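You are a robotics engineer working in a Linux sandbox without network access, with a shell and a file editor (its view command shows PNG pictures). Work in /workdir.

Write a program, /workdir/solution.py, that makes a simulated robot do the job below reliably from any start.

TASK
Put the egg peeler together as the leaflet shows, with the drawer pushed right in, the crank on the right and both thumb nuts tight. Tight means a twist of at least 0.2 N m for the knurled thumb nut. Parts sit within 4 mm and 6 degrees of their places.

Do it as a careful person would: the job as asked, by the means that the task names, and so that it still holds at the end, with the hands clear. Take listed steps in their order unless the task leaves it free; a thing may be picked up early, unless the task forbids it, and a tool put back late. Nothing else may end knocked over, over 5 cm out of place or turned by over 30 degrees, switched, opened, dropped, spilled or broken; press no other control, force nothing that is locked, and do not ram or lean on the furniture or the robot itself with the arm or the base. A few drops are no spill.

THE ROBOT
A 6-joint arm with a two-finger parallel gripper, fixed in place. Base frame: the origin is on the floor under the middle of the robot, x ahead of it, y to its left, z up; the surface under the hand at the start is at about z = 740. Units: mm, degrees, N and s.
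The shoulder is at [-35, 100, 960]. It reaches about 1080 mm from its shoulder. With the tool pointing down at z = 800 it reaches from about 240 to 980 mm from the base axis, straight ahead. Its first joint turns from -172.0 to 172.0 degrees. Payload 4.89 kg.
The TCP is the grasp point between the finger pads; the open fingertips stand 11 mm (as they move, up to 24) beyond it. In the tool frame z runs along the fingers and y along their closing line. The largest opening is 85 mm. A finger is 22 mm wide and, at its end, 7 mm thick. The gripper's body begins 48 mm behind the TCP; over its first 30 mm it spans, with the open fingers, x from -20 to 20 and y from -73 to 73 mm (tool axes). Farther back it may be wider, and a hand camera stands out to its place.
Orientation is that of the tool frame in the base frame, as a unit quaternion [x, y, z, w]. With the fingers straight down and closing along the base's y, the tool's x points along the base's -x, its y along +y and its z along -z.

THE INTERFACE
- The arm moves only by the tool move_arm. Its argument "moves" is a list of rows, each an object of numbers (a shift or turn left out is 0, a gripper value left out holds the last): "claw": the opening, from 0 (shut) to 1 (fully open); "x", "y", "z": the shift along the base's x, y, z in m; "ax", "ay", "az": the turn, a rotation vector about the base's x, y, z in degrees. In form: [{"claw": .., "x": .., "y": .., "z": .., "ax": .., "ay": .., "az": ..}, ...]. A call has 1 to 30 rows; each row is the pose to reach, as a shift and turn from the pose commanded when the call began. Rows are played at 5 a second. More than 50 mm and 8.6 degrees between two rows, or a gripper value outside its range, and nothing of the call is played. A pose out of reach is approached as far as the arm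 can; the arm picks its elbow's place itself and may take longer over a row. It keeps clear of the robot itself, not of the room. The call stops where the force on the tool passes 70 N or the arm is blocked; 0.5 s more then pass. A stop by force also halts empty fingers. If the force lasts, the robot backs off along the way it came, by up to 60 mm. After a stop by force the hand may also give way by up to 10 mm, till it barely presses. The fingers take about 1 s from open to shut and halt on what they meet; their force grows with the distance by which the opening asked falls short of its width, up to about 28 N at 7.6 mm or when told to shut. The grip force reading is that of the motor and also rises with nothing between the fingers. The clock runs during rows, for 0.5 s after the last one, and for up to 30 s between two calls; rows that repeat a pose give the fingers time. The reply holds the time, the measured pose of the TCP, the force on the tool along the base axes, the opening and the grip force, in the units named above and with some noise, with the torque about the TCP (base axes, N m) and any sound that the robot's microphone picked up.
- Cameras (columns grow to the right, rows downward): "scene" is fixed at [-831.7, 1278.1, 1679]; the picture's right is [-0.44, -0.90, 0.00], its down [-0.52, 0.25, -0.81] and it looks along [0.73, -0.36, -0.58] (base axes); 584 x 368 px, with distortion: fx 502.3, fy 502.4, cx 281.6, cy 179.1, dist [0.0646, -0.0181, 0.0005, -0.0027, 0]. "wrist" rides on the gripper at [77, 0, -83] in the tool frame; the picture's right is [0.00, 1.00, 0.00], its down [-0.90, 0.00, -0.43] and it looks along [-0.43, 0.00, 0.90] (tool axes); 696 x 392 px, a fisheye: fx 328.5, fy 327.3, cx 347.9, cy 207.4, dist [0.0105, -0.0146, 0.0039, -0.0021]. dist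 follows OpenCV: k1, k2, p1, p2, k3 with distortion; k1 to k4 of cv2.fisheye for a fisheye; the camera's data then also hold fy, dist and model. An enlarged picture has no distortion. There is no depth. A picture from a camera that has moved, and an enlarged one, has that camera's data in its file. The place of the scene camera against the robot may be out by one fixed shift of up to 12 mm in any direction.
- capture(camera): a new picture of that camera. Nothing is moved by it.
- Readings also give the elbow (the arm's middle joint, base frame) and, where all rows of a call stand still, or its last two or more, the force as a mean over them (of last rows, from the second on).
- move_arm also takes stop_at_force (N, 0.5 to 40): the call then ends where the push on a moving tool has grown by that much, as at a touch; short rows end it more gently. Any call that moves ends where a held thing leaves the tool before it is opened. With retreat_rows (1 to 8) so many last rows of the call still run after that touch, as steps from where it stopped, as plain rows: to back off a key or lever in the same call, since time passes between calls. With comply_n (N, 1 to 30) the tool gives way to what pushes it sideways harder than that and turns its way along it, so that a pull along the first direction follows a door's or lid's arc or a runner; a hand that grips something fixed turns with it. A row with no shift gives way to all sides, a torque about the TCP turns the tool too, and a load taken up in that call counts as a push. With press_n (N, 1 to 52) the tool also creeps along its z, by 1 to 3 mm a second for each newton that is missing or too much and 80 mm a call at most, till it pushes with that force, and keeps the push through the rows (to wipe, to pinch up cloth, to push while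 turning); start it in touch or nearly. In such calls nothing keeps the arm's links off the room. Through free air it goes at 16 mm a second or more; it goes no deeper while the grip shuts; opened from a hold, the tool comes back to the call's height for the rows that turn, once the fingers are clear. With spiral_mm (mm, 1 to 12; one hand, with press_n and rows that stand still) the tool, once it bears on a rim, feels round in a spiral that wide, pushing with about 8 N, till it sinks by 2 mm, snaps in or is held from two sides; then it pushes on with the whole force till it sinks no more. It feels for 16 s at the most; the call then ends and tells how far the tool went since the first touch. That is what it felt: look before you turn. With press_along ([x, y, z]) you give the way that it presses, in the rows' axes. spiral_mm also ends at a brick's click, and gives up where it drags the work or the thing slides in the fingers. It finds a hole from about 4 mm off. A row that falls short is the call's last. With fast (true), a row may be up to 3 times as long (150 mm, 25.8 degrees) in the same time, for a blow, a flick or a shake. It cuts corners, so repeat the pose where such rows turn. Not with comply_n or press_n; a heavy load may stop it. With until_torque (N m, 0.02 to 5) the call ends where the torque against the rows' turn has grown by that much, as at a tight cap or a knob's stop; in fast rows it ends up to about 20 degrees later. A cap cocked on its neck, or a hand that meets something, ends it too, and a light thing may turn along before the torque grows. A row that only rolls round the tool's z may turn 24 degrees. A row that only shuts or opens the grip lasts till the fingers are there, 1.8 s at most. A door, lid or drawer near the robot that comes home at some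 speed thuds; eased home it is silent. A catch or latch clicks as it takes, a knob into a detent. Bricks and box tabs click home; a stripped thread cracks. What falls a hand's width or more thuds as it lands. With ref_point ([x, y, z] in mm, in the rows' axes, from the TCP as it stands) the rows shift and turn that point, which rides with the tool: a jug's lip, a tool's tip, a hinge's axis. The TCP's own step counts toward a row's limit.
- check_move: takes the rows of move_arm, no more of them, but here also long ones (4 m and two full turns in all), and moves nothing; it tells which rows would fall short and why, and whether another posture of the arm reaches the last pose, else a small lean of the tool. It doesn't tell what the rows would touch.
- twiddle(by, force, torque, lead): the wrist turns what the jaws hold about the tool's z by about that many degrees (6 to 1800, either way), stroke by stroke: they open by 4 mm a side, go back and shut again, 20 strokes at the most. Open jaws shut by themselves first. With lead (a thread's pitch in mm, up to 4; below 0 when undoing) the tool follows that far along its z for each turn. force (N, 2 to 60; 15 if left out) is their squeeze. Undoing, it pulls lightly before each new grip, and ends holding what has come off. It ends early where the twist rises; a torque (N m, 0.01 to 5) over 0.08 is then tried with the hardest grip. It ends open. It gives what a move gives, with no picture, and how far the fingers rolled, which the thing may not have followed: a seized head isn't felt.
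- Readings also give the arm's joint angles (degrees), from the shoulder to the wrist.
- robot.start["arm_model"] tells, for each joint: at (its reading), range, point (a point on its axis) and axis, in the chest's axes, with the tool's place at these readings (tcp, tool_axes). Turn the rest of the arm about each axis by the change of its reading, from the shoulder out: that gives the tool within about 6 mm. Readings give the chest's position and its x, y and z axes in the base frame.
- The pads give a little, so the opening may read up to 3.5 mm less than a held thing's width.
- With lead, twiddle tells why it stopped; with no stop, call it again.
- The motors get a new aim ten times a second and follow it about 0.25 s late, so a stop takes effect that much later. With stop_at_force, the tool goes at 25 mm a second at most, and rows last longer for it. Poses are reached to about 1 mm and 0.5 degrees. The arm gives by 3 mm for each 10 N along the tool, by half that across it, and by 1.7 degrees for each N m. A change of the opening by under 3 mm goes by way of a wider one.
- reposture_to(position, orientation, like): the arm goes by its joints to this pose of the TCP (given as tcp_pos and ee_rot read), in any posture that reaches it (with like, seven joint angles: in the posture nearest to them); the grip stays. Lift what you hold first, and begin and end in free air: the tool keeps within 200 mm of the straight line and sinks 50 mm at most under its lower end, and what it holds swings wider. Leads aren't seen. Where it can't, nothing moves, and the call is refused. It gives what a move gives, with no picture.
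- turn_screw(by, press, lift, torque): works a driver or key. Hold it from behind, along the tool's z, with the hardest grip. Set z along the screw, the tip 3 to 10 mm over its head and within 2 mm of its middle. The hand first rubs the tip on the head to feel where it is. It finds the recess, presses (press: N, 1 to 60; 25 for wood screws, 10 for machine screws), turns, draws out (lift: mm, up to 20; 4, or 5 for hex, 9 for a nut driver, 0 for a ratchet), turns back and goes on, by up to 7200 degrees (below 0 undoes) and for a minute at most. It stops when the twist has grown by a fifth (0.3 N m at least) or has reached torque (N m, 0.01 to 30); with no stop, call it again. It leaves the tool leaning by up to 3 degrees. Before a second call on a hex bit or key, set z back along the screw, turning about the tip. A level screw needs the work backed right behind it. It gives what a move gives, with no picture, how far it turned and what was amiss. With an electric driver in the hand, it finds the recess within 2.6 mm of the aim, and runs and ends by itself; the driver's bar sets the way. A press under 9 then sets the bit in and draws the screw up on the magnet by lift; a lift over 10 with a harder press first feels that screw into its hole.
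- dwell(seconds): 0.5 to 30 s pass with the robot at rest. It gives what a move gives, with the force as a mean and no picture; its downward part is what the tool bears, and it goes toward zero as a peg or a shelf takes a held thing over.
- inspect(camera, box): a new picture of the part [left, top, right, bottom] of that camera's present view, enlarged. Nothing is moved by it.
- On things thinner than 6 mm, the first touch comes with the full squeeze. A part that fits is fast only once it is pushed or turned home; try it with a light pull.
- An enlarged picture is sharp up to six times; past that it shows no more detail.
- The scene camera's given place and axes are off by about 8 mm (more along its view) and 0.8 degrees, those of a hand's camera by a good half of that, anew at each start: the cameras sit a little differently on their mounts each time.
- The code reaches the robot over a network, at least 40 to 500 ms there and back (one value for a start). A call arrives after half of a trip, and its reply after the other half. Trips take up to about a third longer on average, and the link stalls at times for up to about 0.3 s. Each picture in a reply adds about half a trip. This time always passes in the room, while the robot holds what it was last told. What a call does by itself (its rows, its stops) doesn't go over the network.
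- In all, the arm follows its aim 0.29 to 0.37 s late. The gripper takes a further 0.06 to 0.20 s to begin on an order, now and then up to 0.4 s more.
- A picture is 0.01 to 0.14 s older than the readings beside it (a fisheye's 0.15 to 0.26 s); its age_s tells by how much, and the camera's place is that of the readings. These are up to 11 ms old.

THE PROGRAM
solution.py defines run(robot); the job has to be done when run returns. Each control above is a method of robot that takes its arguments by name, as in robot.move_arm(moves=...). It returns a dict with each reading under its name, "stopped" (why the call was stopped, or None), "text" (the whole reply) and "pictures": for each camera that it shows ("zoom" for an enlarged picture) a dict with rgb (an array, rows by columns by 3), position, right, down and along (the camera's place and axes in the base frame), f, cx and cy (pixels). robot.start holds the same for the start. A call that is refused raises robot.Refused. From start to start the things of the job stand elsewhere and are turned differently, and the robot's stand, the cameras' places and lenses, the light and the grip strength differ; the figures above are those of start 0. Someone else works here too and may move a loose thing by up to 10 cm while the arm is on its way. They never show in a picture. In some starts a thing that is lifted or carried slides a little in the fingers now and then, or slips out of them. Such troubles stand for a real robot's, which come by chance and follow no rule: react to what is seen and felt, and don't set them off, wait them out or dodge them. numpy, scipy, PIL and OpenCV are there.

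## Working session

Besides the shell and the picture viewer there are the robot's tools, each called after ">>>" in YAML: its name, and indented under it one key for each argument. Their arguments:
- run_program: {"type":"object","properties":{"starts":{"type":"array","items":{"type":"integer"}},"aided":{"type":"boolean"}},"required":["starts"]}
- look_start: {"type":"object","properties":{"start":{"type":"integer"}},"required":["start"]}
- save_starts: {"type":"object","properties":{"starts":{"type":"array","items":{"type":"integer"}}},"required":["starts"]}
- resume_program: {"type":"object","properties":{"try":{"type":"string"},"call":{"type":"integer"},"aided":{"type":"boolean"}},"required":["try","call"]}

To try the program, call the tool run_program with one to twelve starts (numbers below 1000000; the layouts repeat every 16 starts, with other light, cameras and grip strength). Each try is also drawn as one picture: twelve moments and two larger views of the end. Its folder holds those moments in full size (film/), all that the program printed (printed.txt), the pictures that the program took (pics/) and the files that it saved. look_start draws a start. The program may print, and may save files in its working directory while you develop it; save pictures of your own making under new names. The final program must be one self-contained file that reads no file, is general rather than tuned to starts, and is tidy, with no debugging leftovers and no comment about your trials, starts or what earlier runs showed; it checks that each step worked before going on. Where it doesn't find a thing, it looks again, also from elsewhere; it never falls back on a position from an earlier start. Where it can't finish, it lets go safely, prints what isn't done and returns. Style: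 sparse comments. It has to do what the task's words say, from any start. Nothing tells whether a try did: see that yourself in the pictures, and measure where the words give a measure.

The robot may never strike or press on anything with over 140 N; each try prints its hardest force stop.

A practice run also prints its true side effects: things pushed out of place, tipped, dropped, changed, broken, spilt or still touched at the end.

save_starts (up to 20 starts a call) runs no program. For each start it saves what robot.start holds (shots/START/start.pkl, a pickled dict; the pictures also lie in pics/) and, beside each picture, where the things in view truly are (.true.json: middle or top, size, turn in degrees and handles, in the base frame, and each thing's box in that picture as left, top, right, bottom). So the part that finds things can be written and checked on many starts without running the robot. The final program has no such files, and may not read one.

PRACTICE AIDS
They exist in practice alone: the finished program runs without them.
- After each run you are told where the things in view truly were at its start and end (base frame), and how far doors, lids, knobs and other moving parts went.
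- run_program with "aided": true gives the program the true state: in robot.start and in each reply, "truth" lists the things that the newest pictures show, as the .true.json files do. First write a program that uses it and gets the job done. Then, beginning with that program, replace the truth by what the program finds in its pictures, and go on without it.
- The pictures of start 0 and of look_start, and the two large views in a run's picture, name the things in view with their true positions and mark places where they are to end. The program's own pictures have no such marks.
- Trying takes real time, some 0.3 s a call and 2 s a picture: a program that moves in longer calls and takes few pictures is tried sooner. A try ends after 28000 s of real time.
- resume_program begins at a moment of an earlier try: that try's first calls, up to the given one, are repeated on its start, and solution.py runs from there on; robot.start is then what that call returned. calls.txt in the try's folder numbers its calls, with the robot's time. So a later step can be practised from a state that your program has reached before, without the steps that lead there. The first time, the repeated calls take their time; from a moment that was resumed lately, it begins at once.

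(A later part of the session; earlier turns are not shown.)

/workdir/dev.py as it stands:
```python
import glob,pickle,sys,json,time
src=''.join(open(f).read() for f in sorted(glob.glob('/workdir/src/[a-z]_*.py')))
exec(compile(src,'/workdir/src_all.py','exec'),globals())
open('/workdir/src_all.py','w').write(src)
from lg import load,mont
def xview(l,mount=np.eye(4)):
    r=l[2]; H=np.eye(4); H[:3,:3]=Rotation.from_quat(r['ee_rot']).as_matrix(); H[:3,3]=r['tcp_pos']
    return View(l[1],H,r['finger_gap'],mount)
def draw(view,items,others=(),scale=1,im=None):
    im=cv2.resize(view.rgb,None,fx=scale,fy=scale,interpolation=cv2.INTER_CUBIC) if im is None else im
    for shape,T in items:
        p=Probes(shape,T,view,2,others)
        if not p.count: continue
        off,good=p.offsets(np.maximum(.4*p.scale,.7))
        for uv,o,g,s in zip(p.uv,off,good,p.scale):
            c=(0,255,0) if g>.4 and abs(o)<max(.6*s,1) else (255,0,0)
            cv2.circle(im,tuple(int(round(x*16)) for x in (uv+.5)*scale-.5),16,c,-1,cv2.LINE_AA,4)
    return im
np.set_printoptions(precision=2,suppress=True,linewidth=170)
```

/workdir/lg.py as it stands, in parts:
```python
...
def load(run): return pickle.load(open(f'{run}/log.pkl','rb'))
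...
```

```bash
cd /workdir; cat src/d_find.py
```

```text
# ---------------------------------------------------------------- finding things on the table

class Grid:
    def __init__(self, points, margin, cell):
        points = np.asarray(points)[..., :2].reshape(-1, 2)
        self.cell, self.low = cell, points.min(0) - margin
        self.size = np.ceil((points.max(0) + margin - self.low) / cell).astype(int)
        self.xy = self.low + cell * np.stack(np.indices(self.size), -1)

    def level(self, z):
        return np.dstack([self.xy, np.full(self.size, z)])

    def index(self, points):
        i = np.rint((np.asarray(points)[..., :2] - self.low) / self.cell).astype(int).clip(0, self.size - 1)
        return i[..., 0], i[..., 1]

    def hull(self, points):
        mask = np.zeros(self.size, np.uint8)
        cells = np.rint((np.asarray(points)[:, :2] - self.low) / self.cell).astype(np.int32)
        return cv2.fillConvexPoly(mask, cv2.convexHull(cells[:, ::-1].copy()), 1) > 0

    def distance(self, mask):
        return ndimage.distance_transform_edt(~mask) * self.cell


def rectangle(x, y):
    return np.array([(a, b, 0.0) for a, b in itertools.product(x, y)])


def footprint(shape, T, margin=0.0):
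    low, high = (shape.points - shape.radii[:, None]).min(0), (shape.points + shape.radii[:, None]).max(0)
    for a, b, _ in shape.rods:
        low, high = np.min([low, a, b], 0), np.max([high, a, b], 0)
    return apply(T, list(itertools.product(*zip(low - margin, high + margin))))


def tints(image):
    return np.dstack([image[..., 0] - image[..., 1], image[..., 2] - image[..., 1], image.mean(2)])


def paint(colours, low, high):
    """How well colours, as redness, blueness and lightness against the table's, lie in a range."""
    outside = np.maximum(np.subtract(low, colours), colours - high).clip(0) / [0.05, 0.07, 0.15]
    return (1 - norm(outside)).clip(0)


BLUE = (-0.5, 0.13, -0.7), (-0.18, 0.33, 0.4)
WHITE = (-0.06, -0.05, 0.17), (0.04, 0.1, 1.0)
CREAM = (0.01, -0.26, 0.0), (0.12, -0.12, 0.8)
DARK = (-0.08, -0.04, -1.6), (0.04, 0.1, -0.25)
BRASS = (-0.02, -1.3, -1.0), (0.28, -0.38, 0.7)
GREEN = (-0.4, -0.2, -0.6), (-0.07, 0.03, 0.4)
COPPER = (0.22, -0.6, -0.9), (0.6, -0.15, 0.3)
WOOD = (0.12, -0.45, -1.0), (0.4, -0.13, 0.5)
GREY = (-0.035, -0.06, -0.45), (0.06, 0.04, 0.6)


class Kind:
    """A sort of part: how it rests on the table, and the level and spots by which it is found."""

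    def __init__(self, shape, count, rests, level, colour, spots, period=180, least=0.25):
        self.shape, self.count, self.rests, self.level = shape, count, rests, level
        self.colour, self.spots, self.period, self.least = colour, np.array(spots, float), period, least


def spots_along(xs, y, z):
    return [(x, y, z) for x in xs]


def spots_round(radius, z):
    return [radius * direction(a) + z * Z for a in range(0, 360, 45)]


HANDLE_SPOTS = spots_along((-30, -10, 0, 10, 30), -74, 28)
KINDS = {kind.shape: kind for kind in (
    Kind(FUNNEL, 1, [pose(z=2.5)], 68.5, BRASS, spots_round(20, 66), 0),
    Kind(DRAWER, 1, [pose()], 33.6, WHITE, spots_along((-50, 0, 50), -15, 30) + spots_along((-50, 0, 50), 15, 30)),
    Kind(ROLLER, 2, [pose(z=18)], 18, CREAM, spots_along(range(-80, 81, 20), 0, 8)),
    Kind(PIPE, 1, [pose(z=6)], 74.3, COPPER, spots_along((-90, -60, -30, 30, 60, 90), 0, 68.3)),
    Kind(GUARD, 1, [pose(z=6)], 81, GREEN, spots_along(range(-80, 81, 20), 0, 55)),
    Kind(BAR, 2, [pose()], 16, DARK, spots_along((-40, -27, -14, 14, 27, 40), 0, 14)),
    Kind(SPIRAL, 1, [pose(z=15, roll=8), pose(z=15, roll=172)], 15, DARK, spots_along((144, 151, 158), -CRANK, 0), 360),
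    Kind(NUT, 2, [pose()], 14.7, BRASS, spots_round(8, 14), 0))}


class Survey:
    """Whole pictures of the table from several places."""

    def __init__(self, views, table, middle):
        self.views, self.table, self.colours, self.clear = views, table, [], []
        for view in views:
            uv = np.stack(np.indices(view.rgb.shape[:2])[::-1], -1)
            far = view.on_level(uv[::4, ::4], table)
            hand = view.hidden(far.reshape(-1, 3)).reshape(far.shape[:2])
            clear = view.inside(uv) & ~ndimage.binary_dilation(hand).repeat(4, 0).repeat(4, 1)[:len(uv), :uv.shape[1]]
            colours = tints(view.tone('all'))
            seen = clear[::4, ::4]
            near = norm(far - middle)[seen]
            grey = colours[::4, ::4][seen][near <= max(400, np.percentile(near, 15))]
            self.colours.append(colours - np.median(grey, 0))
            self.clear.append(clear.astype(np.float32))

    def mask(self, points):
        for view, clear in zip(self.views, self.clear):
            uv = view.project(points).clip(-2000, 2000).astype(np.int32)
            cv2.fillConvexPoly(clear, cv2.convexHull(uv), 0)

    def layers(self, points):
        """Each picture's colours at the points, with how well it sees them."""
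        for view, colours, clear in zip(self.views, self.colours, self.clear):
            uv = view.project(points)
            yield sample(colours, uv), sample(clear, uv) * (400 / norm(points - view.eye).clip(300)) ** 4

    def share(self, points, colour):
        good, total = 0.0, 0.02
        for colours, weight in self.layers(points):
            good, total = good + weight * paint(colours, *colour), total + weight
        return good / total

    def edges(self, grid, z):
        """Edges that lie on a level, as complex numbers of twice their normal's angle."""
        field, total = 0.0, 0.1
        for colours, weight in self.layers(grid.level(z)):
            gx, gy = np.gradient(colours * [1.3, 0.8, 1.0], axis=(0, 1))
            square = ((gx + 1j * gy) ** 2).sum(2)
            weight = ndimage.minimum_filter(weight, 3)
            field, total = field + weight * square / (np.abs(square) + 0.04 ** 2), total + weight
        return (field / total).astype(np.complex64)

    def guesses(self, kind, grid, allowed, number):
        """The poses at which the part's outline from above best meets the edges and colours."""
        field = self.edges(grid, self.table + kind.level) * allowed
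        height = apply(kind.rests[0], kind.spots)[:, 2].mean()
        colour = self.share(grid.level(self.table + height), kind.colour).astype(np.float32) * allowed
        maps = [np.ascontiguousarray(m) for m in (field.real, field.imag, colour)]
        best, which, poses = np.full(grid.size, -1.0, np.float32), np.zeros(grid.size, int), []
        for rest in kind.rests:
            points, tangents = kind.shape.outline(apply(inv(rest), (1, 1, 3000)))
            level = (np.abs(apply(rest, points)[:, 2] - kind.level) < 15) & (np.abs(tangents @ rest[2, :3]) < 0.6)
            points, tangents = points[level], tangents[level]
            size = norm(points[:, :2]).max()
            half = int(size / grid.cell) + 3
            if not poses:
                shape = [fft.next_fast_len(n + half, True) for n in grid.size]
                maps = fft.rfft2(maps, shape)
            for yaw in np.arange(0, kind.period or 1e-3, np.degrees(1.4 * grid.cell / size)):
                T, stamp = pose(yaw=yaw) @ rest, np.zeros((3, *shape), np.float32)
                angle = 2 * np.arctan2(*(tangents @ T[1::-1, :3].T).T)
                for layer, where, values in zip(stamp, (points, points, kind.spots),
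                                                (-np.cos(angle), -np.sin(angle), 0.3)):
                    np.add.at(layer, tuple(-np.rint(apply(T, where)[:, :2] / grid.cell).astype(int).T),
                              values / len(where))
                score = fft.irfft2((maps * fft.rfft2(stamp)).sum(0), shape)[:grid.size[0], :grid.size[1]]
                which[score > best] = len(poses)
                best = np.maximum(best, score)
                poses.append(T)
        for _ in range(number):
            at = np.unravel_index(best.argmax(), best.shape)
            yield pose(*grid.xy[at], self.table) @ poses[which[at]]
            best[norm(grid.xy - grid.xy[at]) < 18] = -1

    def find(self, kind, grid, allowed, others=(), spare=2):
        """Fits of that sort of part, the likeliest first, each with its merit."""
        found = []
        for T in self.guesses(kind, grid, allowed, spare + kind.count):
            views = [view for view, clear in zip(self.views, self.clear) if sample(clear, view.project(T[None, None, :3, 3]))]
            views = sorted(views, key=lambda view: norm(view.eye - T[:3, 3]))[:4]
            if kind.shape is DRAWER:
                T = max(T, T @ pose(yaw=180), key=lambda T: self.contrast(apply(T, HANDLE_SPOTS)))
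            T = scan(kind.shape, T, views, (15, 4, 3, 0, 0, 2 * bool(kind.period)), (1.5, 1, 3, 1, 1, 1), others)
            fit = refine(kind.shape, T, views, (3, 3, 3, 0.1, 0.1, 2), others, (1.5, 1.0, 0.7))
            fit.merit = fit.support * (0.4 + 0.6 * self.share(apply(fit.T, kind.spots)[None], kind.colour).mean())
            found.append(fit)
        return sorted(found, key=lambda fit: -fit.merit)

    def parts(self, wanted, grid, allowed, others=()):
        """The (shape, pose) of the wanted shapes that are seen."""
        found, allowed = [], allowed.copy()
        for shape, kind in KINDS.items():
            left = wanted.count(shape)
            for fit in self.find(kind, grid, allowed, [*others, *found]) if left else ():
                if left and fit.merit > kind.least and allowed[grid.index(fit.T[:3, 3])]:
                    found.append((shape, fit.T))
                    allowed &= ~grid.hull(footprint(shape, fit.T, 4))
                    left -= 1
        return found

    def bare(self, grid):
        """Where some picture shows a wide stretch of smooth grey table."""
        votes = np.zeros(grid.size)
        for colours, weight in self.layers(grid.level(self.table)):
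            gx, gy = np.gradient(colours, axis=(0, 1))
            smooth = np.hypot(norm(gx), norm(gy)) < 0.045
            labels, _ = ndimage.label(ndimage.binary_opening(smooth & (paint(colours, *GREY) > 0.5) & (weight > 0.1)))
            votes += (labels > 0) & (np.bincount(labels.ravel())[labels] * grid.cell ** 2 > 5000)
        return votes > 0

    def contrast(self, points):
        """How much lighter the middle points are than the two outer ones."""
        light, total = 0.0, 1e-3
        for colours, weight in self.layers(points[None]):
            light += weight.min() * (np.median(colours[0, 1:-1, 2]) - colours[0, [0, -1], 2].max())
            total += weight.min()
        return light / total

    def frame(self, grid):
        """The rough place of the largest blue thing, if it has the frame's size; front and back are not told apart."""
        blue = np.min([self.share(grid.level(self.table + z), BLUE) for z in (5, 50, 95)], 0) > 0.45
        labels, count = ndimage.label(ndimage.binary_opening(blue, iterations=3))
        if not count:
            return None
        cells = grid.xy[labels == 1 + np.bincount(labels.ravel())[1:].argmax()]
        if len(cells) * grid.cell ** 2 < 0.5 * 4 * WALL_OUT * HALF_DEPTH:
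            return None
        centre, (a, b), angle = cv2.minAreaRect(cells.astype(np.float32))
        return pose(*centre, self.table, angle + (0 if a > b else 90))


def place_frame(rough, view, reach=24):
    """The frame in one picture, from a rough guess."""
    fits = []
    for turn in (0, 180):
        T = scan(FRAME, rough @ pose(yaw=turn), [view], (reach, reach, 6, 0, 0, 12), (2.5, 2.5, 6, 1, 1, 1.5))
        fits.append(refine(FRAME, T, [view], (9, 9, 9, 1, 1, 3), spreads=(3, 2, 1.5, 1.0, 0.7, 0.4, 0.3)))
    return max(fits, key=lambda fit: fit.support)


def calibrate(rough, views, wide):
    """The frame's pose and the camera's seat, from pictures that look at the frame from different sides."""
    first = max((place_frame(rough, view) for view in views[:3]), key=lambda fit: fit.support)
    rows, sides, good = [], [], []
    for view in views:
        T = scan(FRAME, first.T, [view], (18, 18, 12, 0, 0, 0), (2, 2, 3, 1, 1, 1))
        fit = refine(FRAME, T, [view], (9, 9, 9, 1, 1, 1), spreads=(2, 1.5, 1.0, 0.7, 0.4, 0.3))
        if fit.support > 0.7 * first.support:
            R, arm = view.given[:3, :3], fit.T[:3, 3] - view.eye
            rows.append(np.c_[np.eye(3), -R, np.radians(np.cross(arm, R.T).T)])
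            sides.append(fit.T[:3, 3])
            good.append(view)
    if len(good) < 3:
        return Fit(first.T)
    prior = np.c_[np.zeros((6, 3)), np.diag([0.03] * 3 + [0.5] * 3)]
    d = np.linalg.lstsq(np.vstack([*rows, prior]), np.r_[np.ravel(sides), np.zeros(6)], rcond=None)[0]
    fit = Fit(pose(*d[:3], heading(first.T)), mount=twist(d[3:]))
    for used in (good, good + wide):
        for view in used:
            view.T = view.given @ fit.mount
        fit = refine(FRAME, fit.T, used, (5, 5, 5, 0.01, 0.01, 2), mount=fit.mount)
    return fit
```

```bash
cd /workdir; cat src/e_arm.py x/collect.py t3.py
```

```text
# ---------------------------------------------------------------- the arm

MAX_GAP = 85.0


class Arm:
    """Moves the tool along straight paths, and takes the hand camera's pictures."""

    def __init__(self, robot):
        self.robot, self.reading = robot, robot.start
        self.aim, self.aim_trust = self.T, 1
        self.mount = np.eye(4)
        self.lens = robot.start['pictures']['wrist']
        self.lens_shift = np.array(self.lens['position']) - (self.T @ CAMERA)[:3, 3]
        model = robot.start['arm_model']
        points, axis = np.array(model['point']), np.array(model['axis'][1])
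        flat = points - np.outer(points @ axis, axis)
        self.shoulder = points[0] + robot.start['chest position']
        self.span = norm(flat[3] - flat[1]) + norm(flat[4] - flat[3])
        self.offset, self.wrist = (points[6] - points[0]) @ axis, norm(flat[6] - flat[4] - (flat[6] - flat[4])[2] * Z)
        self.length = (points[4] - model['tcp']) @ -np.array(model['tool_axes'][2])

    @property
    def T(self):
        T = pose(*self.reading['tcp_pos'])
        T[:3, :3] = Rotation.from_quat(self.reading['ee_rot']).as_matrix()
        return T

    @property
    def gap(self):
        return self.reading['finger_gap']

    @property
    def force(self):
        return np.array(self.reading.get('mean force', self.reading['ft_force']))

    def posture(self, T):
        """The first and last joint's angles at T, and the reach that is left."""
        w = T[:3, 3] - self.length * T[:3, 2] - self.shoulder
        first = bearing(w) - np.degrees(np.arcsin(min(1.0, self.offset / norm(w[:2]))))
        side = direction(first + 90)
        link = unit(np.cross(side, T[:3, 2]))
        last = np.degrees(np.arctan2(np.cross(link, T[:3, 0]) @ T[:3, 2], link @ T[:3, 0]))
        return first, last, self.span - norm(w + self.wrist * link - self.offset * side)

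    def reaches(self, T, spare=6.0, turn=170.0):
        _, last, left = self.posture(T)
        return left > spare and abs(last) < turn and norm(T[:2, 3] - self.shoulder[:2]) > 260

    def outward(self, point):
        return bearing(point[:2] - self.shoulder[:2])

    def within_reach(self, T):
        """T drawn toward the base as far as it takes."""
        T = T.copy()
        while self.posture(T)[2] < 8 and norm(T[:2, 3] - self.shoulder[:2]) > 300:
            T[:3, 3] -= 5 * direction(self.outward(T[:3, 3]))
        return T

    def unwound(self, T):
        first, last, _ = self.posture(T)
        angles = tool_angles(T)
        angles[0] = first - last + wrap(angles[0] - first + last)
        return np.r_[T[:3, 3], angles]

    def call(self, name, **arguments):
        try:
            self.reading = getattr(self.robot, name)(**arguments)
        except self.robot.Refused as error:
            raise Trouble(f'{name} was refused: {error}')
        return self.reading

    def lose_aim(self):
        self.aim, self.aim_trust = self.T, 1

    def play(self, poses, gap=None, **options):
        """One call; returns why it stopped, or None."""
        rows = []
        for T in poses:
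            turn = Rotation.from_matrix(T[:3, :3] @ self.aim[:3, :3].T).as_rotvec(degrees=True)
            values = map(float, [*(T[:3, 3] - self.aim[:3, 3]) / 1000, *turn])
            rows.append(dict(zip(('x', 'y', 'z', 'ax', 'ay', 'az'), values)))
            if gap is not None:
                rows[-1]['claw'] = float(np.clip(gap / MAX_GAP, 0, 1))
        start = self.aim
        stopped = self.call('move_arm', moves=rows, **options)['stopped']
        self.aim = poses[-1].copy()
        if stopped:
            way = unit(self.aim[:3, 3] - start[:3, 3])
            self.aim[:3, 3] += way * ((self.T - self.aim)[:3, 3] @ way)
        miss = untwist(inv(self.aim) @ self.T)
        if {'press_n', 'comply_n'} & set(options) or (stopped and (norm(miss[:3]) > 3 or norm(miss[3:]) > 1.5)):
            self.lose_aim()
        elif not stopped and norm(self.force) < 4 and norm(poses[-1][:3, 3] - start[:3, 3]) > 10:
            # The motors land about their aim, so the mean landing tells where that aim is.
            self.aim_trust = 1 if norm(miss[:3]) > 2.5 else self.aim_trust + 1
            self.aim = self.aim @ twist(miss / self.aim_trust)
        return stopped

    def move(self, *targets, gap=None, step=45.0, turn=8.0, rest=1, **options):
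        poses, a = [], self.unwound(self.aim)
        for target in targets:
            b = self.unwound(target)
            n = int(max(1, np.ceil(norm(b[:3] - a[:3]) / step), np.ceil(np.abs(b[3:] - a[3:]).sum() / turn)))
            poses += [tool(v[:3], *v[3:]) for v in np.linspace(a, b, n + 1)[1:]]
            a = b
        poses += poses[-1:] * rest
        while poses:
            turned = [norm(untwist(inv(self.aim) @ T)[3:]) for T in poses[:30]]
            n = next((i for i, angle in enumerate(turned) if angle > 165), len(turned))
            stopped = self.play(poses[:n], gap, **options)
            if stopped:
                return stopped
            poses = poses[n:]
        return None

    def go(self, *targets, **options):
        stopped = self.move(*targets, **options)
        if stopped:
            raise Trouble(f'the arm was stopped: {stopped}')

    def grip(self, gap):
        self.play([self.aim] * 3, gap)
        return self.gap

    def travel(self, target, height, **options):
        """Up to the height, across, and down to the target."""
        def column(T):
            rise = max(0.0, height - T[2, 3])
            while rise > 0 and self.posture(raised(T, rise))[2] < 8:
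                rise -= 5
            return [raised(T, max(rise, 0)), self.within_reach(raised(T, max(0.0, height - T[2, 3])))]
        way = [self.aim] + column(self.aim) + column(target)[::-1] + [target]
        self.go(*[b for a, b in zip(way, way[1:]) if np.abs(a - b).max() > 1e-3] or [target], **options)

    def look(self, points=None, margin=12):
        """The whole picture, or the enlarged part of it that holds the points."""
        if points is None:
            picture = self.robot.capture(camera='wrist')['pictures']['wrist']
        else:
            view = View(self.lens)
            view.T = self.T @ CAMERA @ self.mount
            uv, size = view.project(points), np.array(view.rgb.shape[1::-1])
            low, high = (uv.min(0) - margin).clip([120, 0], size - 60), (uv.max(0) + margin).clip(60, size - [120, 0])
            box = [int(v) for v in (*low, *np.maximum(high, low + 60))]
            picture = self.robot.inspect(camera='wrist', box=box)['pictures']['zoom']
        view = View({**picture, 'position': picture['position'] - self.lens_shift}, None, self.gap, self.mount)
        view.hand = view.given @ inv(CAMERA)
        return view


def camera_at(target, distance, yaw, pitch=0.0, roll=0.0, low=0.0):
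    """The tool pose whose camera sees the target from that far, low degrees under the picture's middle."""
    T = tool((0, 0, 0), yaw, pitch, roll)
    T[:3, 3] = target - apply(T @ CAMERA, distance * np.array([0, np.sin(np.radians(low)), np.cos(np.radians(low))]))
    return T

# ---- data collection (practice only)
import pickle, time


def leaned(T, point, out, angle):
    axis = np.cross(direction(out), Z)
    return pose(*point) @ twist(np.r_[0, 0, 0, axis * angle]) @ pose(*-np.asarray(point)) @ T


def view_pose(arm, target, distance, yaw, pitch, floor, low=-10):
    for extra in range(0, 400, 20):
        for angle in range(0, 50, 5):
            T = leaned(camera_at(target, distance + extra, yaw, pitch, 0, low), target, arm.outward(target), angle)
            if arm.reaches(T) and T[2, 3] >= floor:
                return T
    raise Trouble('no view')


def run(robot):
    arm = Arm(robot)
    log, truth = [], {}
    real = robot.capture

    class Spy:
        Refused = robot.Refused
        start = robot.start
        def __getattr__(s, n):
            def f(**k):
                r = getattr(robot, n)(**k)
                if n in ('capture', 'inspect'):
                    s.last = r
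                    for t in r.get('truth', []):
                        truth[t['name'], tuple(t['centre'])] = t
                return r
            return f
    arm.robot = spy = Spy()

    def shot(name, points=None):
        v = arm.look(points)
        p = list(spy.last['pictures'].values())[0]
        log.append((name, {**p, 'position': np.array(p['position']) - arm.lens_shift}, dict(arm.reading, pictures=None)))
    scene = View(robot.start['pictures']['scene'])
    middle = arm.outward(scene.on_level(scene.centre, 740))
    arm.go(raised(arm.T, max(0, 1060 - arm.T[2, 3])), gap=6)
    for radius, pitch, fan in ((520, -3, (-28, 0, 28)), (690, 0, (22, 0, -22)), (865, 8, (-30, -10, 10, 30))):
        for a in fan:
            T = tool(arm.shoulder * [1, 1, 0] + radius * direction(middle + a) + 1050 * Z, middle + a, pitch)
            arm.go(arm.within_reach(T), rest=2)
            shot('survey')
    things = list(truth.values())
    f = [t for t in things if 'frame' in t['name']][0]
    F = pose(*f['centre'][:2], 740, f['yaw'])
    c = apply(F, 90 * Z)
    out = arm.outward(c)
    for dyaw, pitch, d in ((-140, -30, 280), (-75, 0, 250), (0, -25, 340), (0, 15, 240), (75, 0, 250)):
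        arm.travel(view_pose(arm, c, d, out + dyaw, pitch, 970), 1000, rest=2, gap=85)
        shot('calib', corners(FRAME, F))
    if CLOSE:
        for t in sorted(things, key=lambda t: arm.outward(np.array(t['centre']))):
            if any(k in t['name'] for k in ('frame', 'stand', 'block', 'rest', 'leaf', 'mug')):
                continue
            c = np.array(t['centre'])
            r = max(t['size']) / 2
            yaw = t['yaw'] + (90 if 'bar' in t['name'] else 0)
            out = arm.outward(c)
            yaw = out + (yaw - out + 90) % 180 - 90 if r > 40 else out
            arm.travel(view_pose(arm, c, 180 + r * .6, yaw, -5, 930), 990, rest=2)
            shot(t['name'], c + np.array(list(itertools.product((-r, r), (-r, r), (0,)))))
    pickle.dump((log, list(truth.values())), open('log.pkl', 'wb'))
CLOSE = False
from dev import *
import multiprocessing as mp
cv2.setNumThreads(1)
key={FUNNEL:'water funnel',DRAWER:'drawer',ROLLER:'rubber roller',PIPE:'pipe',GUARD:'guard',BAR:'bar',SPIRAL:'spiral',NUT:'nut'}
def tpose(shape,t):
    T=pose(*t['centre'][:2],740,t['yaw'])
    if shape is DRAWER: return T@pose(0,11)
    if shape is BAR: return T@pose(yaw=90)
    if shape is SPIRAL: return T@pose(-25,19.5)
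    return T
def one(s):
    log,tr=load(glob.glob('runs/010_start%d'%s)[-1])
    V=[xview(l) for l in log if l[0]=='survey']; C=[xview(l) for l in log if l[0]=='calib']
    t0=time.time()
    f=[t for t in tr if 'frame' in t['name']][0]; FT=pose(*f['centre'][:2],740,f['yaw'])
    mid=FT[:3,3]+[-30,-60,0]
    G=Grid([mid],620,3); r=Survey(V,740,mid).frame(G)
    fit=calibrate(r,[C[i] for i in (2,1,4,3,0)],V); F=fit.T
    o=f'{s} {untwist(inv(FT)@r)[[0,1,5]].round(0)} {fit.support:.2f} '
    S=Survey(V,F[2,3],mid)
    S.mask(apply(F,list(itertools.product((-121,121),(-65,65),(0,125)))))
    r=norm(G.xy-[60,0]); allowed=(r>330)&(r<1200)&~G.hull(apply(F,rectangle((-124,124),(-68,68))))
    rec={}; orig=S.find
    def spy(kind,*a):
        rec[kind.shape]=orig(kind,*a); return rec[kind.shape]
    S.find=spy
    parts=S.parts([k.shape for k in KINDS.values() for _ in range(k.count)],G,allowed,[(FRAME,F)])
    for shape,kind in KINDS.items():
        TT=[tpose(shape,t) for t in tr if key[shape] in t['name']]
        good,bad={},[0]
        for f in rec[shape]:
            d=[norm((f.T-T)[:2,3]) for T in TT]; i=int(np.argmin(d))
            if d[i]<4 and (not kind.period or abs(wrap((heading(f.T)-heading(TT[i]))*(1 if shape is DRAWER else 360/kind.period)))<8): good[i]=max(good.get(i,0),f.merit)
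            elif d[i]>(60 if kind.period else 20) or f is rec[shape][0]: bad.append(f.merit)
        o+=f"{shape.name[-5:]} "+','.join('%2d'%(100*good.get(i,0)) for i in range(len(TT)))+'/%2d '%(100*max(bad))
    S=Survey(V,F[2,3],mid)
    bare=S.bare(G); wood=S.share(G.level(F[2,3]+12),WOOD)
    pickle.dump(dict(F=F,parts=[(sh.name,T) for sh,T in parts],bare=bare,wood=wood,mid=mid,truth=tr,mount=fit.mount),open(f'v/sv{s}.pkl','wb'))
    return o+'%d %.0fs'%(len(parts),time.time()-t0)
if __name__=='__main__':
  with mp.Pool(2) as p:
    for o in p.imap(one,[int(a) for a in sys.argv[1:]] or [32,33,34,35,36,37,40,42,43,45,46,47]): print(o)
```

View /workdir/start0/pics/000_scene.png

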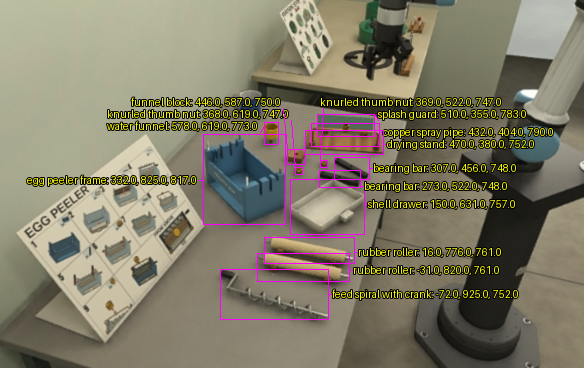

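```bash
cd /workdir; cat t5.py lay.py lg.py; ls runs shots; cat runs/010_start32/printed.txt | head -60; ls runs/010_start32
```

```text
from t3 import *
ims=[]
byname={k.name:k for k in KINDS}
for s in [32,33,34,35,36,37,40,42,43,45,46,47]:
    d=pickle.load(open(f'v/sv{s}.pkl','rb')); G=Grid([d['mid']],620,3)
    im=np.zeros((*G.size,3),np.uint8); im[d['bare']]=150; im[d['wood']>.5]=(200,120,40)
    P=lambda p:cv2.convexHull(np.rint((p[:,:2]-G.low)/3).astype(np.int32)[:,::-1].copy())
    for n,T in d['parts']: cv2.polylines(im,[P(footprint(byname[n],T))],True,(0,255,0))
    cv2.polylines(im,[P(footprint(FRAME,d['F']))],True,(0,200,255))
    for t in d['truth']:
        if 'leaf' in t['name']: cv2.polylines(im,[P(apply(pose(*t['centre'],t['yaw']),rectangle((-210,210),(-96,96))))],True,(255,0,0))
    ims.append(im[::-1,::-1])
mont(ims,'v/a.png',4)
from lg import *; from geo import *
import json
ims=[]
for s in range(16):
    d=pickle.load(open(f'shots/{s}/start.pkl','rb')); p=d['pictures']['scene']
    T=json.load(open(f'shots/{s}/pics/000_scene.true.json'))['things']
    a=np.radians(0 if s in(4,8) else 45); ex=np.array([np.sin(a),-np.cos(a),0]);ey=np.array([np.cos(a),np.sin(a),0])
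    sc=.38
    xs=np.arange(-1000,600,1/sc);ys=np.arange(1200,250,-1/sc)
    X=xs[None,:,None]*ex+ys[:,None,None]*ey+[0,0,740]
    R=np.array([p['right'],p['down'],p['along']]);v=(X-p['position'])@R.T
    K=np.array([[p['f'],0,p['cx']],[0,p['fy'],p['cy']],[0,0,1]])
    uv=cv2.projectPoints(v.reshape(-1,3),np.zeros(3),np.zeros(3),K,p['dist'])[0].reshape(v.shape[:2]+(2,)).astype(np.float32)
    im=cv2.remap(p['rgb'],uv[...,0],uv[...,1],1)
    im=np.clip(im*1.2,0,255).astype(np.uint8)
    px=lambda q:(int((np.dot(q[:2],ex[:2])+1000)*sc),int((1200-np.dot(q[:2],ey[:2]))*sc))
    def rect(c,yaw,x0,x1,y0,y1,col):
        r=Rot.from_euler('z',yaw,degrees=True)
        cv2.polylines(im,[np.array([px(r.apply([x,y,0])+c) for x,y in[(x0,y0),(x1,y0),(x1,y1),(x0,y1)]])],True,col,1)
    for t in T:
        z=t['size']; w=z[2] if 'spiral' in t['name'] else z[1]
        rect(t['centre'],t['yaw'],-z[0]/2,z[0]/2,-w/2,w/2,(255,255,0))
        if 'frame' in t['name']: rect(t['centre'],t['yaw'],-100,100,-215,-65,(255,0,0))
    cv2.circle(im,px(np.array([60,0])),int(930*sc),(0,255,0),1)
    cv2.putText(im,str(s),(5,25),0,.8,(255,255,255),2)
    ims.append(im)
mont(ims[:8]+[],'v/a.png',3);mont(ims[8:],'v/b.png',3)
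import pickle,sys,numpy as np
from PIL import Image
def load(run): return pickle.load(open(f'{run}/log.pkl','rb'))
def mont(ims,out,cols=3,scale=1):
    ims=[Image.fromarray(np.ascontiguousarray(i)) for i in ims]
    w=max(i.width for i in ims);h=max(i.height for i in ims)
    rows=(len(ims)+cols-1)//cols
    M=Image.new('RGB',(w*cols,h*rows))
    for k,i in enumerate(ims): M.paste(i,((k%cols)*w,(k//cols)*h))
    if scale!=1: M=M.resize((int(M.width*scale),int(M.height*scale)),Image.LANCZOS)
    M.save(out)
runs:
002_start6
003_start6
004_start6
005_start6
006_start6
007_start6
008_start16
008_start19
008_start20
008_start26
009_start17
009_start18
009_start21
009_start22
009_start23
009_start24
009_start25
009_start27
009_start28
009_start29
009_start30
009_start31
010_start32
010_start33
010_start34
010_start35
010_start36
010_start37
010_start40
010_start42
010_start43
010_start45
010_start46
010_start47

shots:
0
1
10
11
12
13
14
15
2
3
4
5
6
7
8
9
calls.txt
film
film.png
log.pkl
pics
printed.txt
solution.py
```

```bash
cd /workdir; python t5.py; cp v/a.png v/c.png; python lay.py; python - <<'E'
import pickle
d=pickle.load(open('v/sv32.pkl','rb'))
for t in d['truth']: print(t)
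E
```

```text
{'name': 'egg peeler frame', 'centre': [332.0, 825.0, 817.0], 'size': [242.0, 130.0, 155.0], 'yaw': -172.0, 'tilt': 0, 'foot_top_z': [740.0, 895.0]}
{'name': 'shell drawer', 'centre': [150.0, 631.0, 757.0], 'size': [200.0, 144.0, 34.0], 'yaw': -71.0, 'tilt': 0, 'foot_top_z': [740.0, 774.0]}
{'name': 'rubber roller', 'centre': [-31.0, 820.0, 761.0], 'size': [238.0, 29.0, 29.0], 'yaw': 47.0, 'tilt': 0, 'foot_top_z': [746.0, 775.0]}
{'name': 'rubber roller', 'centre': [16.0, 776.0, 761.0], 'size': [238.0, 29.0, 29.0], 'yaw': 47.0, 'tilt': 0, 'foot_top_z': [746.0, 775.0]}
{'name': 'feed spiral with crank', 'centre': [-72.0, 925.0, 752.0], 'size': [288.0, 30.0, 69.0], 'yaw': 44.0, 'tilt': 82, 'foot_top_z': [733.0, 772.0]}
{'name': 'bearing bar', 'centre': [273.0, 522.0, 748.0], 'size': [18.0, 130.0, 16.0], 'yaw': -50.0, 'tilt': 0, 'foot_top_z': [740.0, 756.0]}
{'name': 'bearing bar', 'centre': [307.0, 456.0, 748.0], 'size': [18.0, 130.0, 16.0], 'yaw': 107.0, 'tilt': 0, 'foot_top_z': [740.0, 756.0]}
{'name': 'copper spray pipe', 'centre': [432.0, 404.0, 790.0], 'size': [235.0, 20.0, 89.0], 'yaw': 57.0, 'tilt': 0, 'foot_top_z': [746.0, 835.0]}
{'name': 'water funnel', 'centre': [578.0, 619.0, 773.0], 'size': [53.0, 53.0, 66.0], 'yaw': 8.0, 'tilt': 0, 'foot_top_z': [740.0, 806.0]}
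{'name': 'splash guard', 'centre': [510.0, 355.0, 783.0], 'size': [200.0, 4.0, 75.0], 'yaw': 57.0, 'tilt': 0, 'foot_top_z': [746.0, 821.0]}
{'name': 'knurled thumb nut', 'centre': [368.0, 619.0, 747.0], 'size': [25.0, 24.0, 15.0], 'yaw': 16.0, 'tilt': 0, 'foot_top_z': [740.0, 755.0]}
{'name': 'knurled thumb nut', 'centre': [369.0, 522.0, 747.0], 'size': [25.0, 24.0, 15.0], 'yaw': -46.0, 'tilt': 0, 'foot_top_z': [740.0, 755.0]}
{'name': 'drying stand', 'centre': [470.0, 380.0, 752.0], 'size': [125.0, 270.0, 24.0], 'yaw': -33.0, 'tilt': 0, 'foot_top_z': [740.0, 764.0]}
{'name': 'funnel block', 'centre': [446.0, 587.0, 750.0], 'size': [50.0, 50.0, 21.0], 'yaw': -45.0, 'tilt': 0, 'foot_top_z': [740.0, 761.0]}
{'name': 'roller rest', 'centre': [-7.0, 798.0, 749.0], 'size': [110.0, 156.0, 18.0], 'yaw': -43.0, 'tilt': 0, 'foot_top_z': [740.0, 758.0]}
{'name': 'blue tea mug', 'centre': [820.0, 608.0, 780.0], 'size': [118.0, 86.0, 80.0], 'yaw': 75.0, 'tilt': 0, 'foot_top_z': [740.0, 820.0], 'handles': [[835.0, 663.0, 791.0]]}
{'name': 'leaflet', 'centre': [179.0, 1205.0, 873.0], 'size': [420.0, 193.0, 265.0], 'yaw': -49.0, 'tilt': 0, 'foot_top_z': [740.0, 1005.0]}
```

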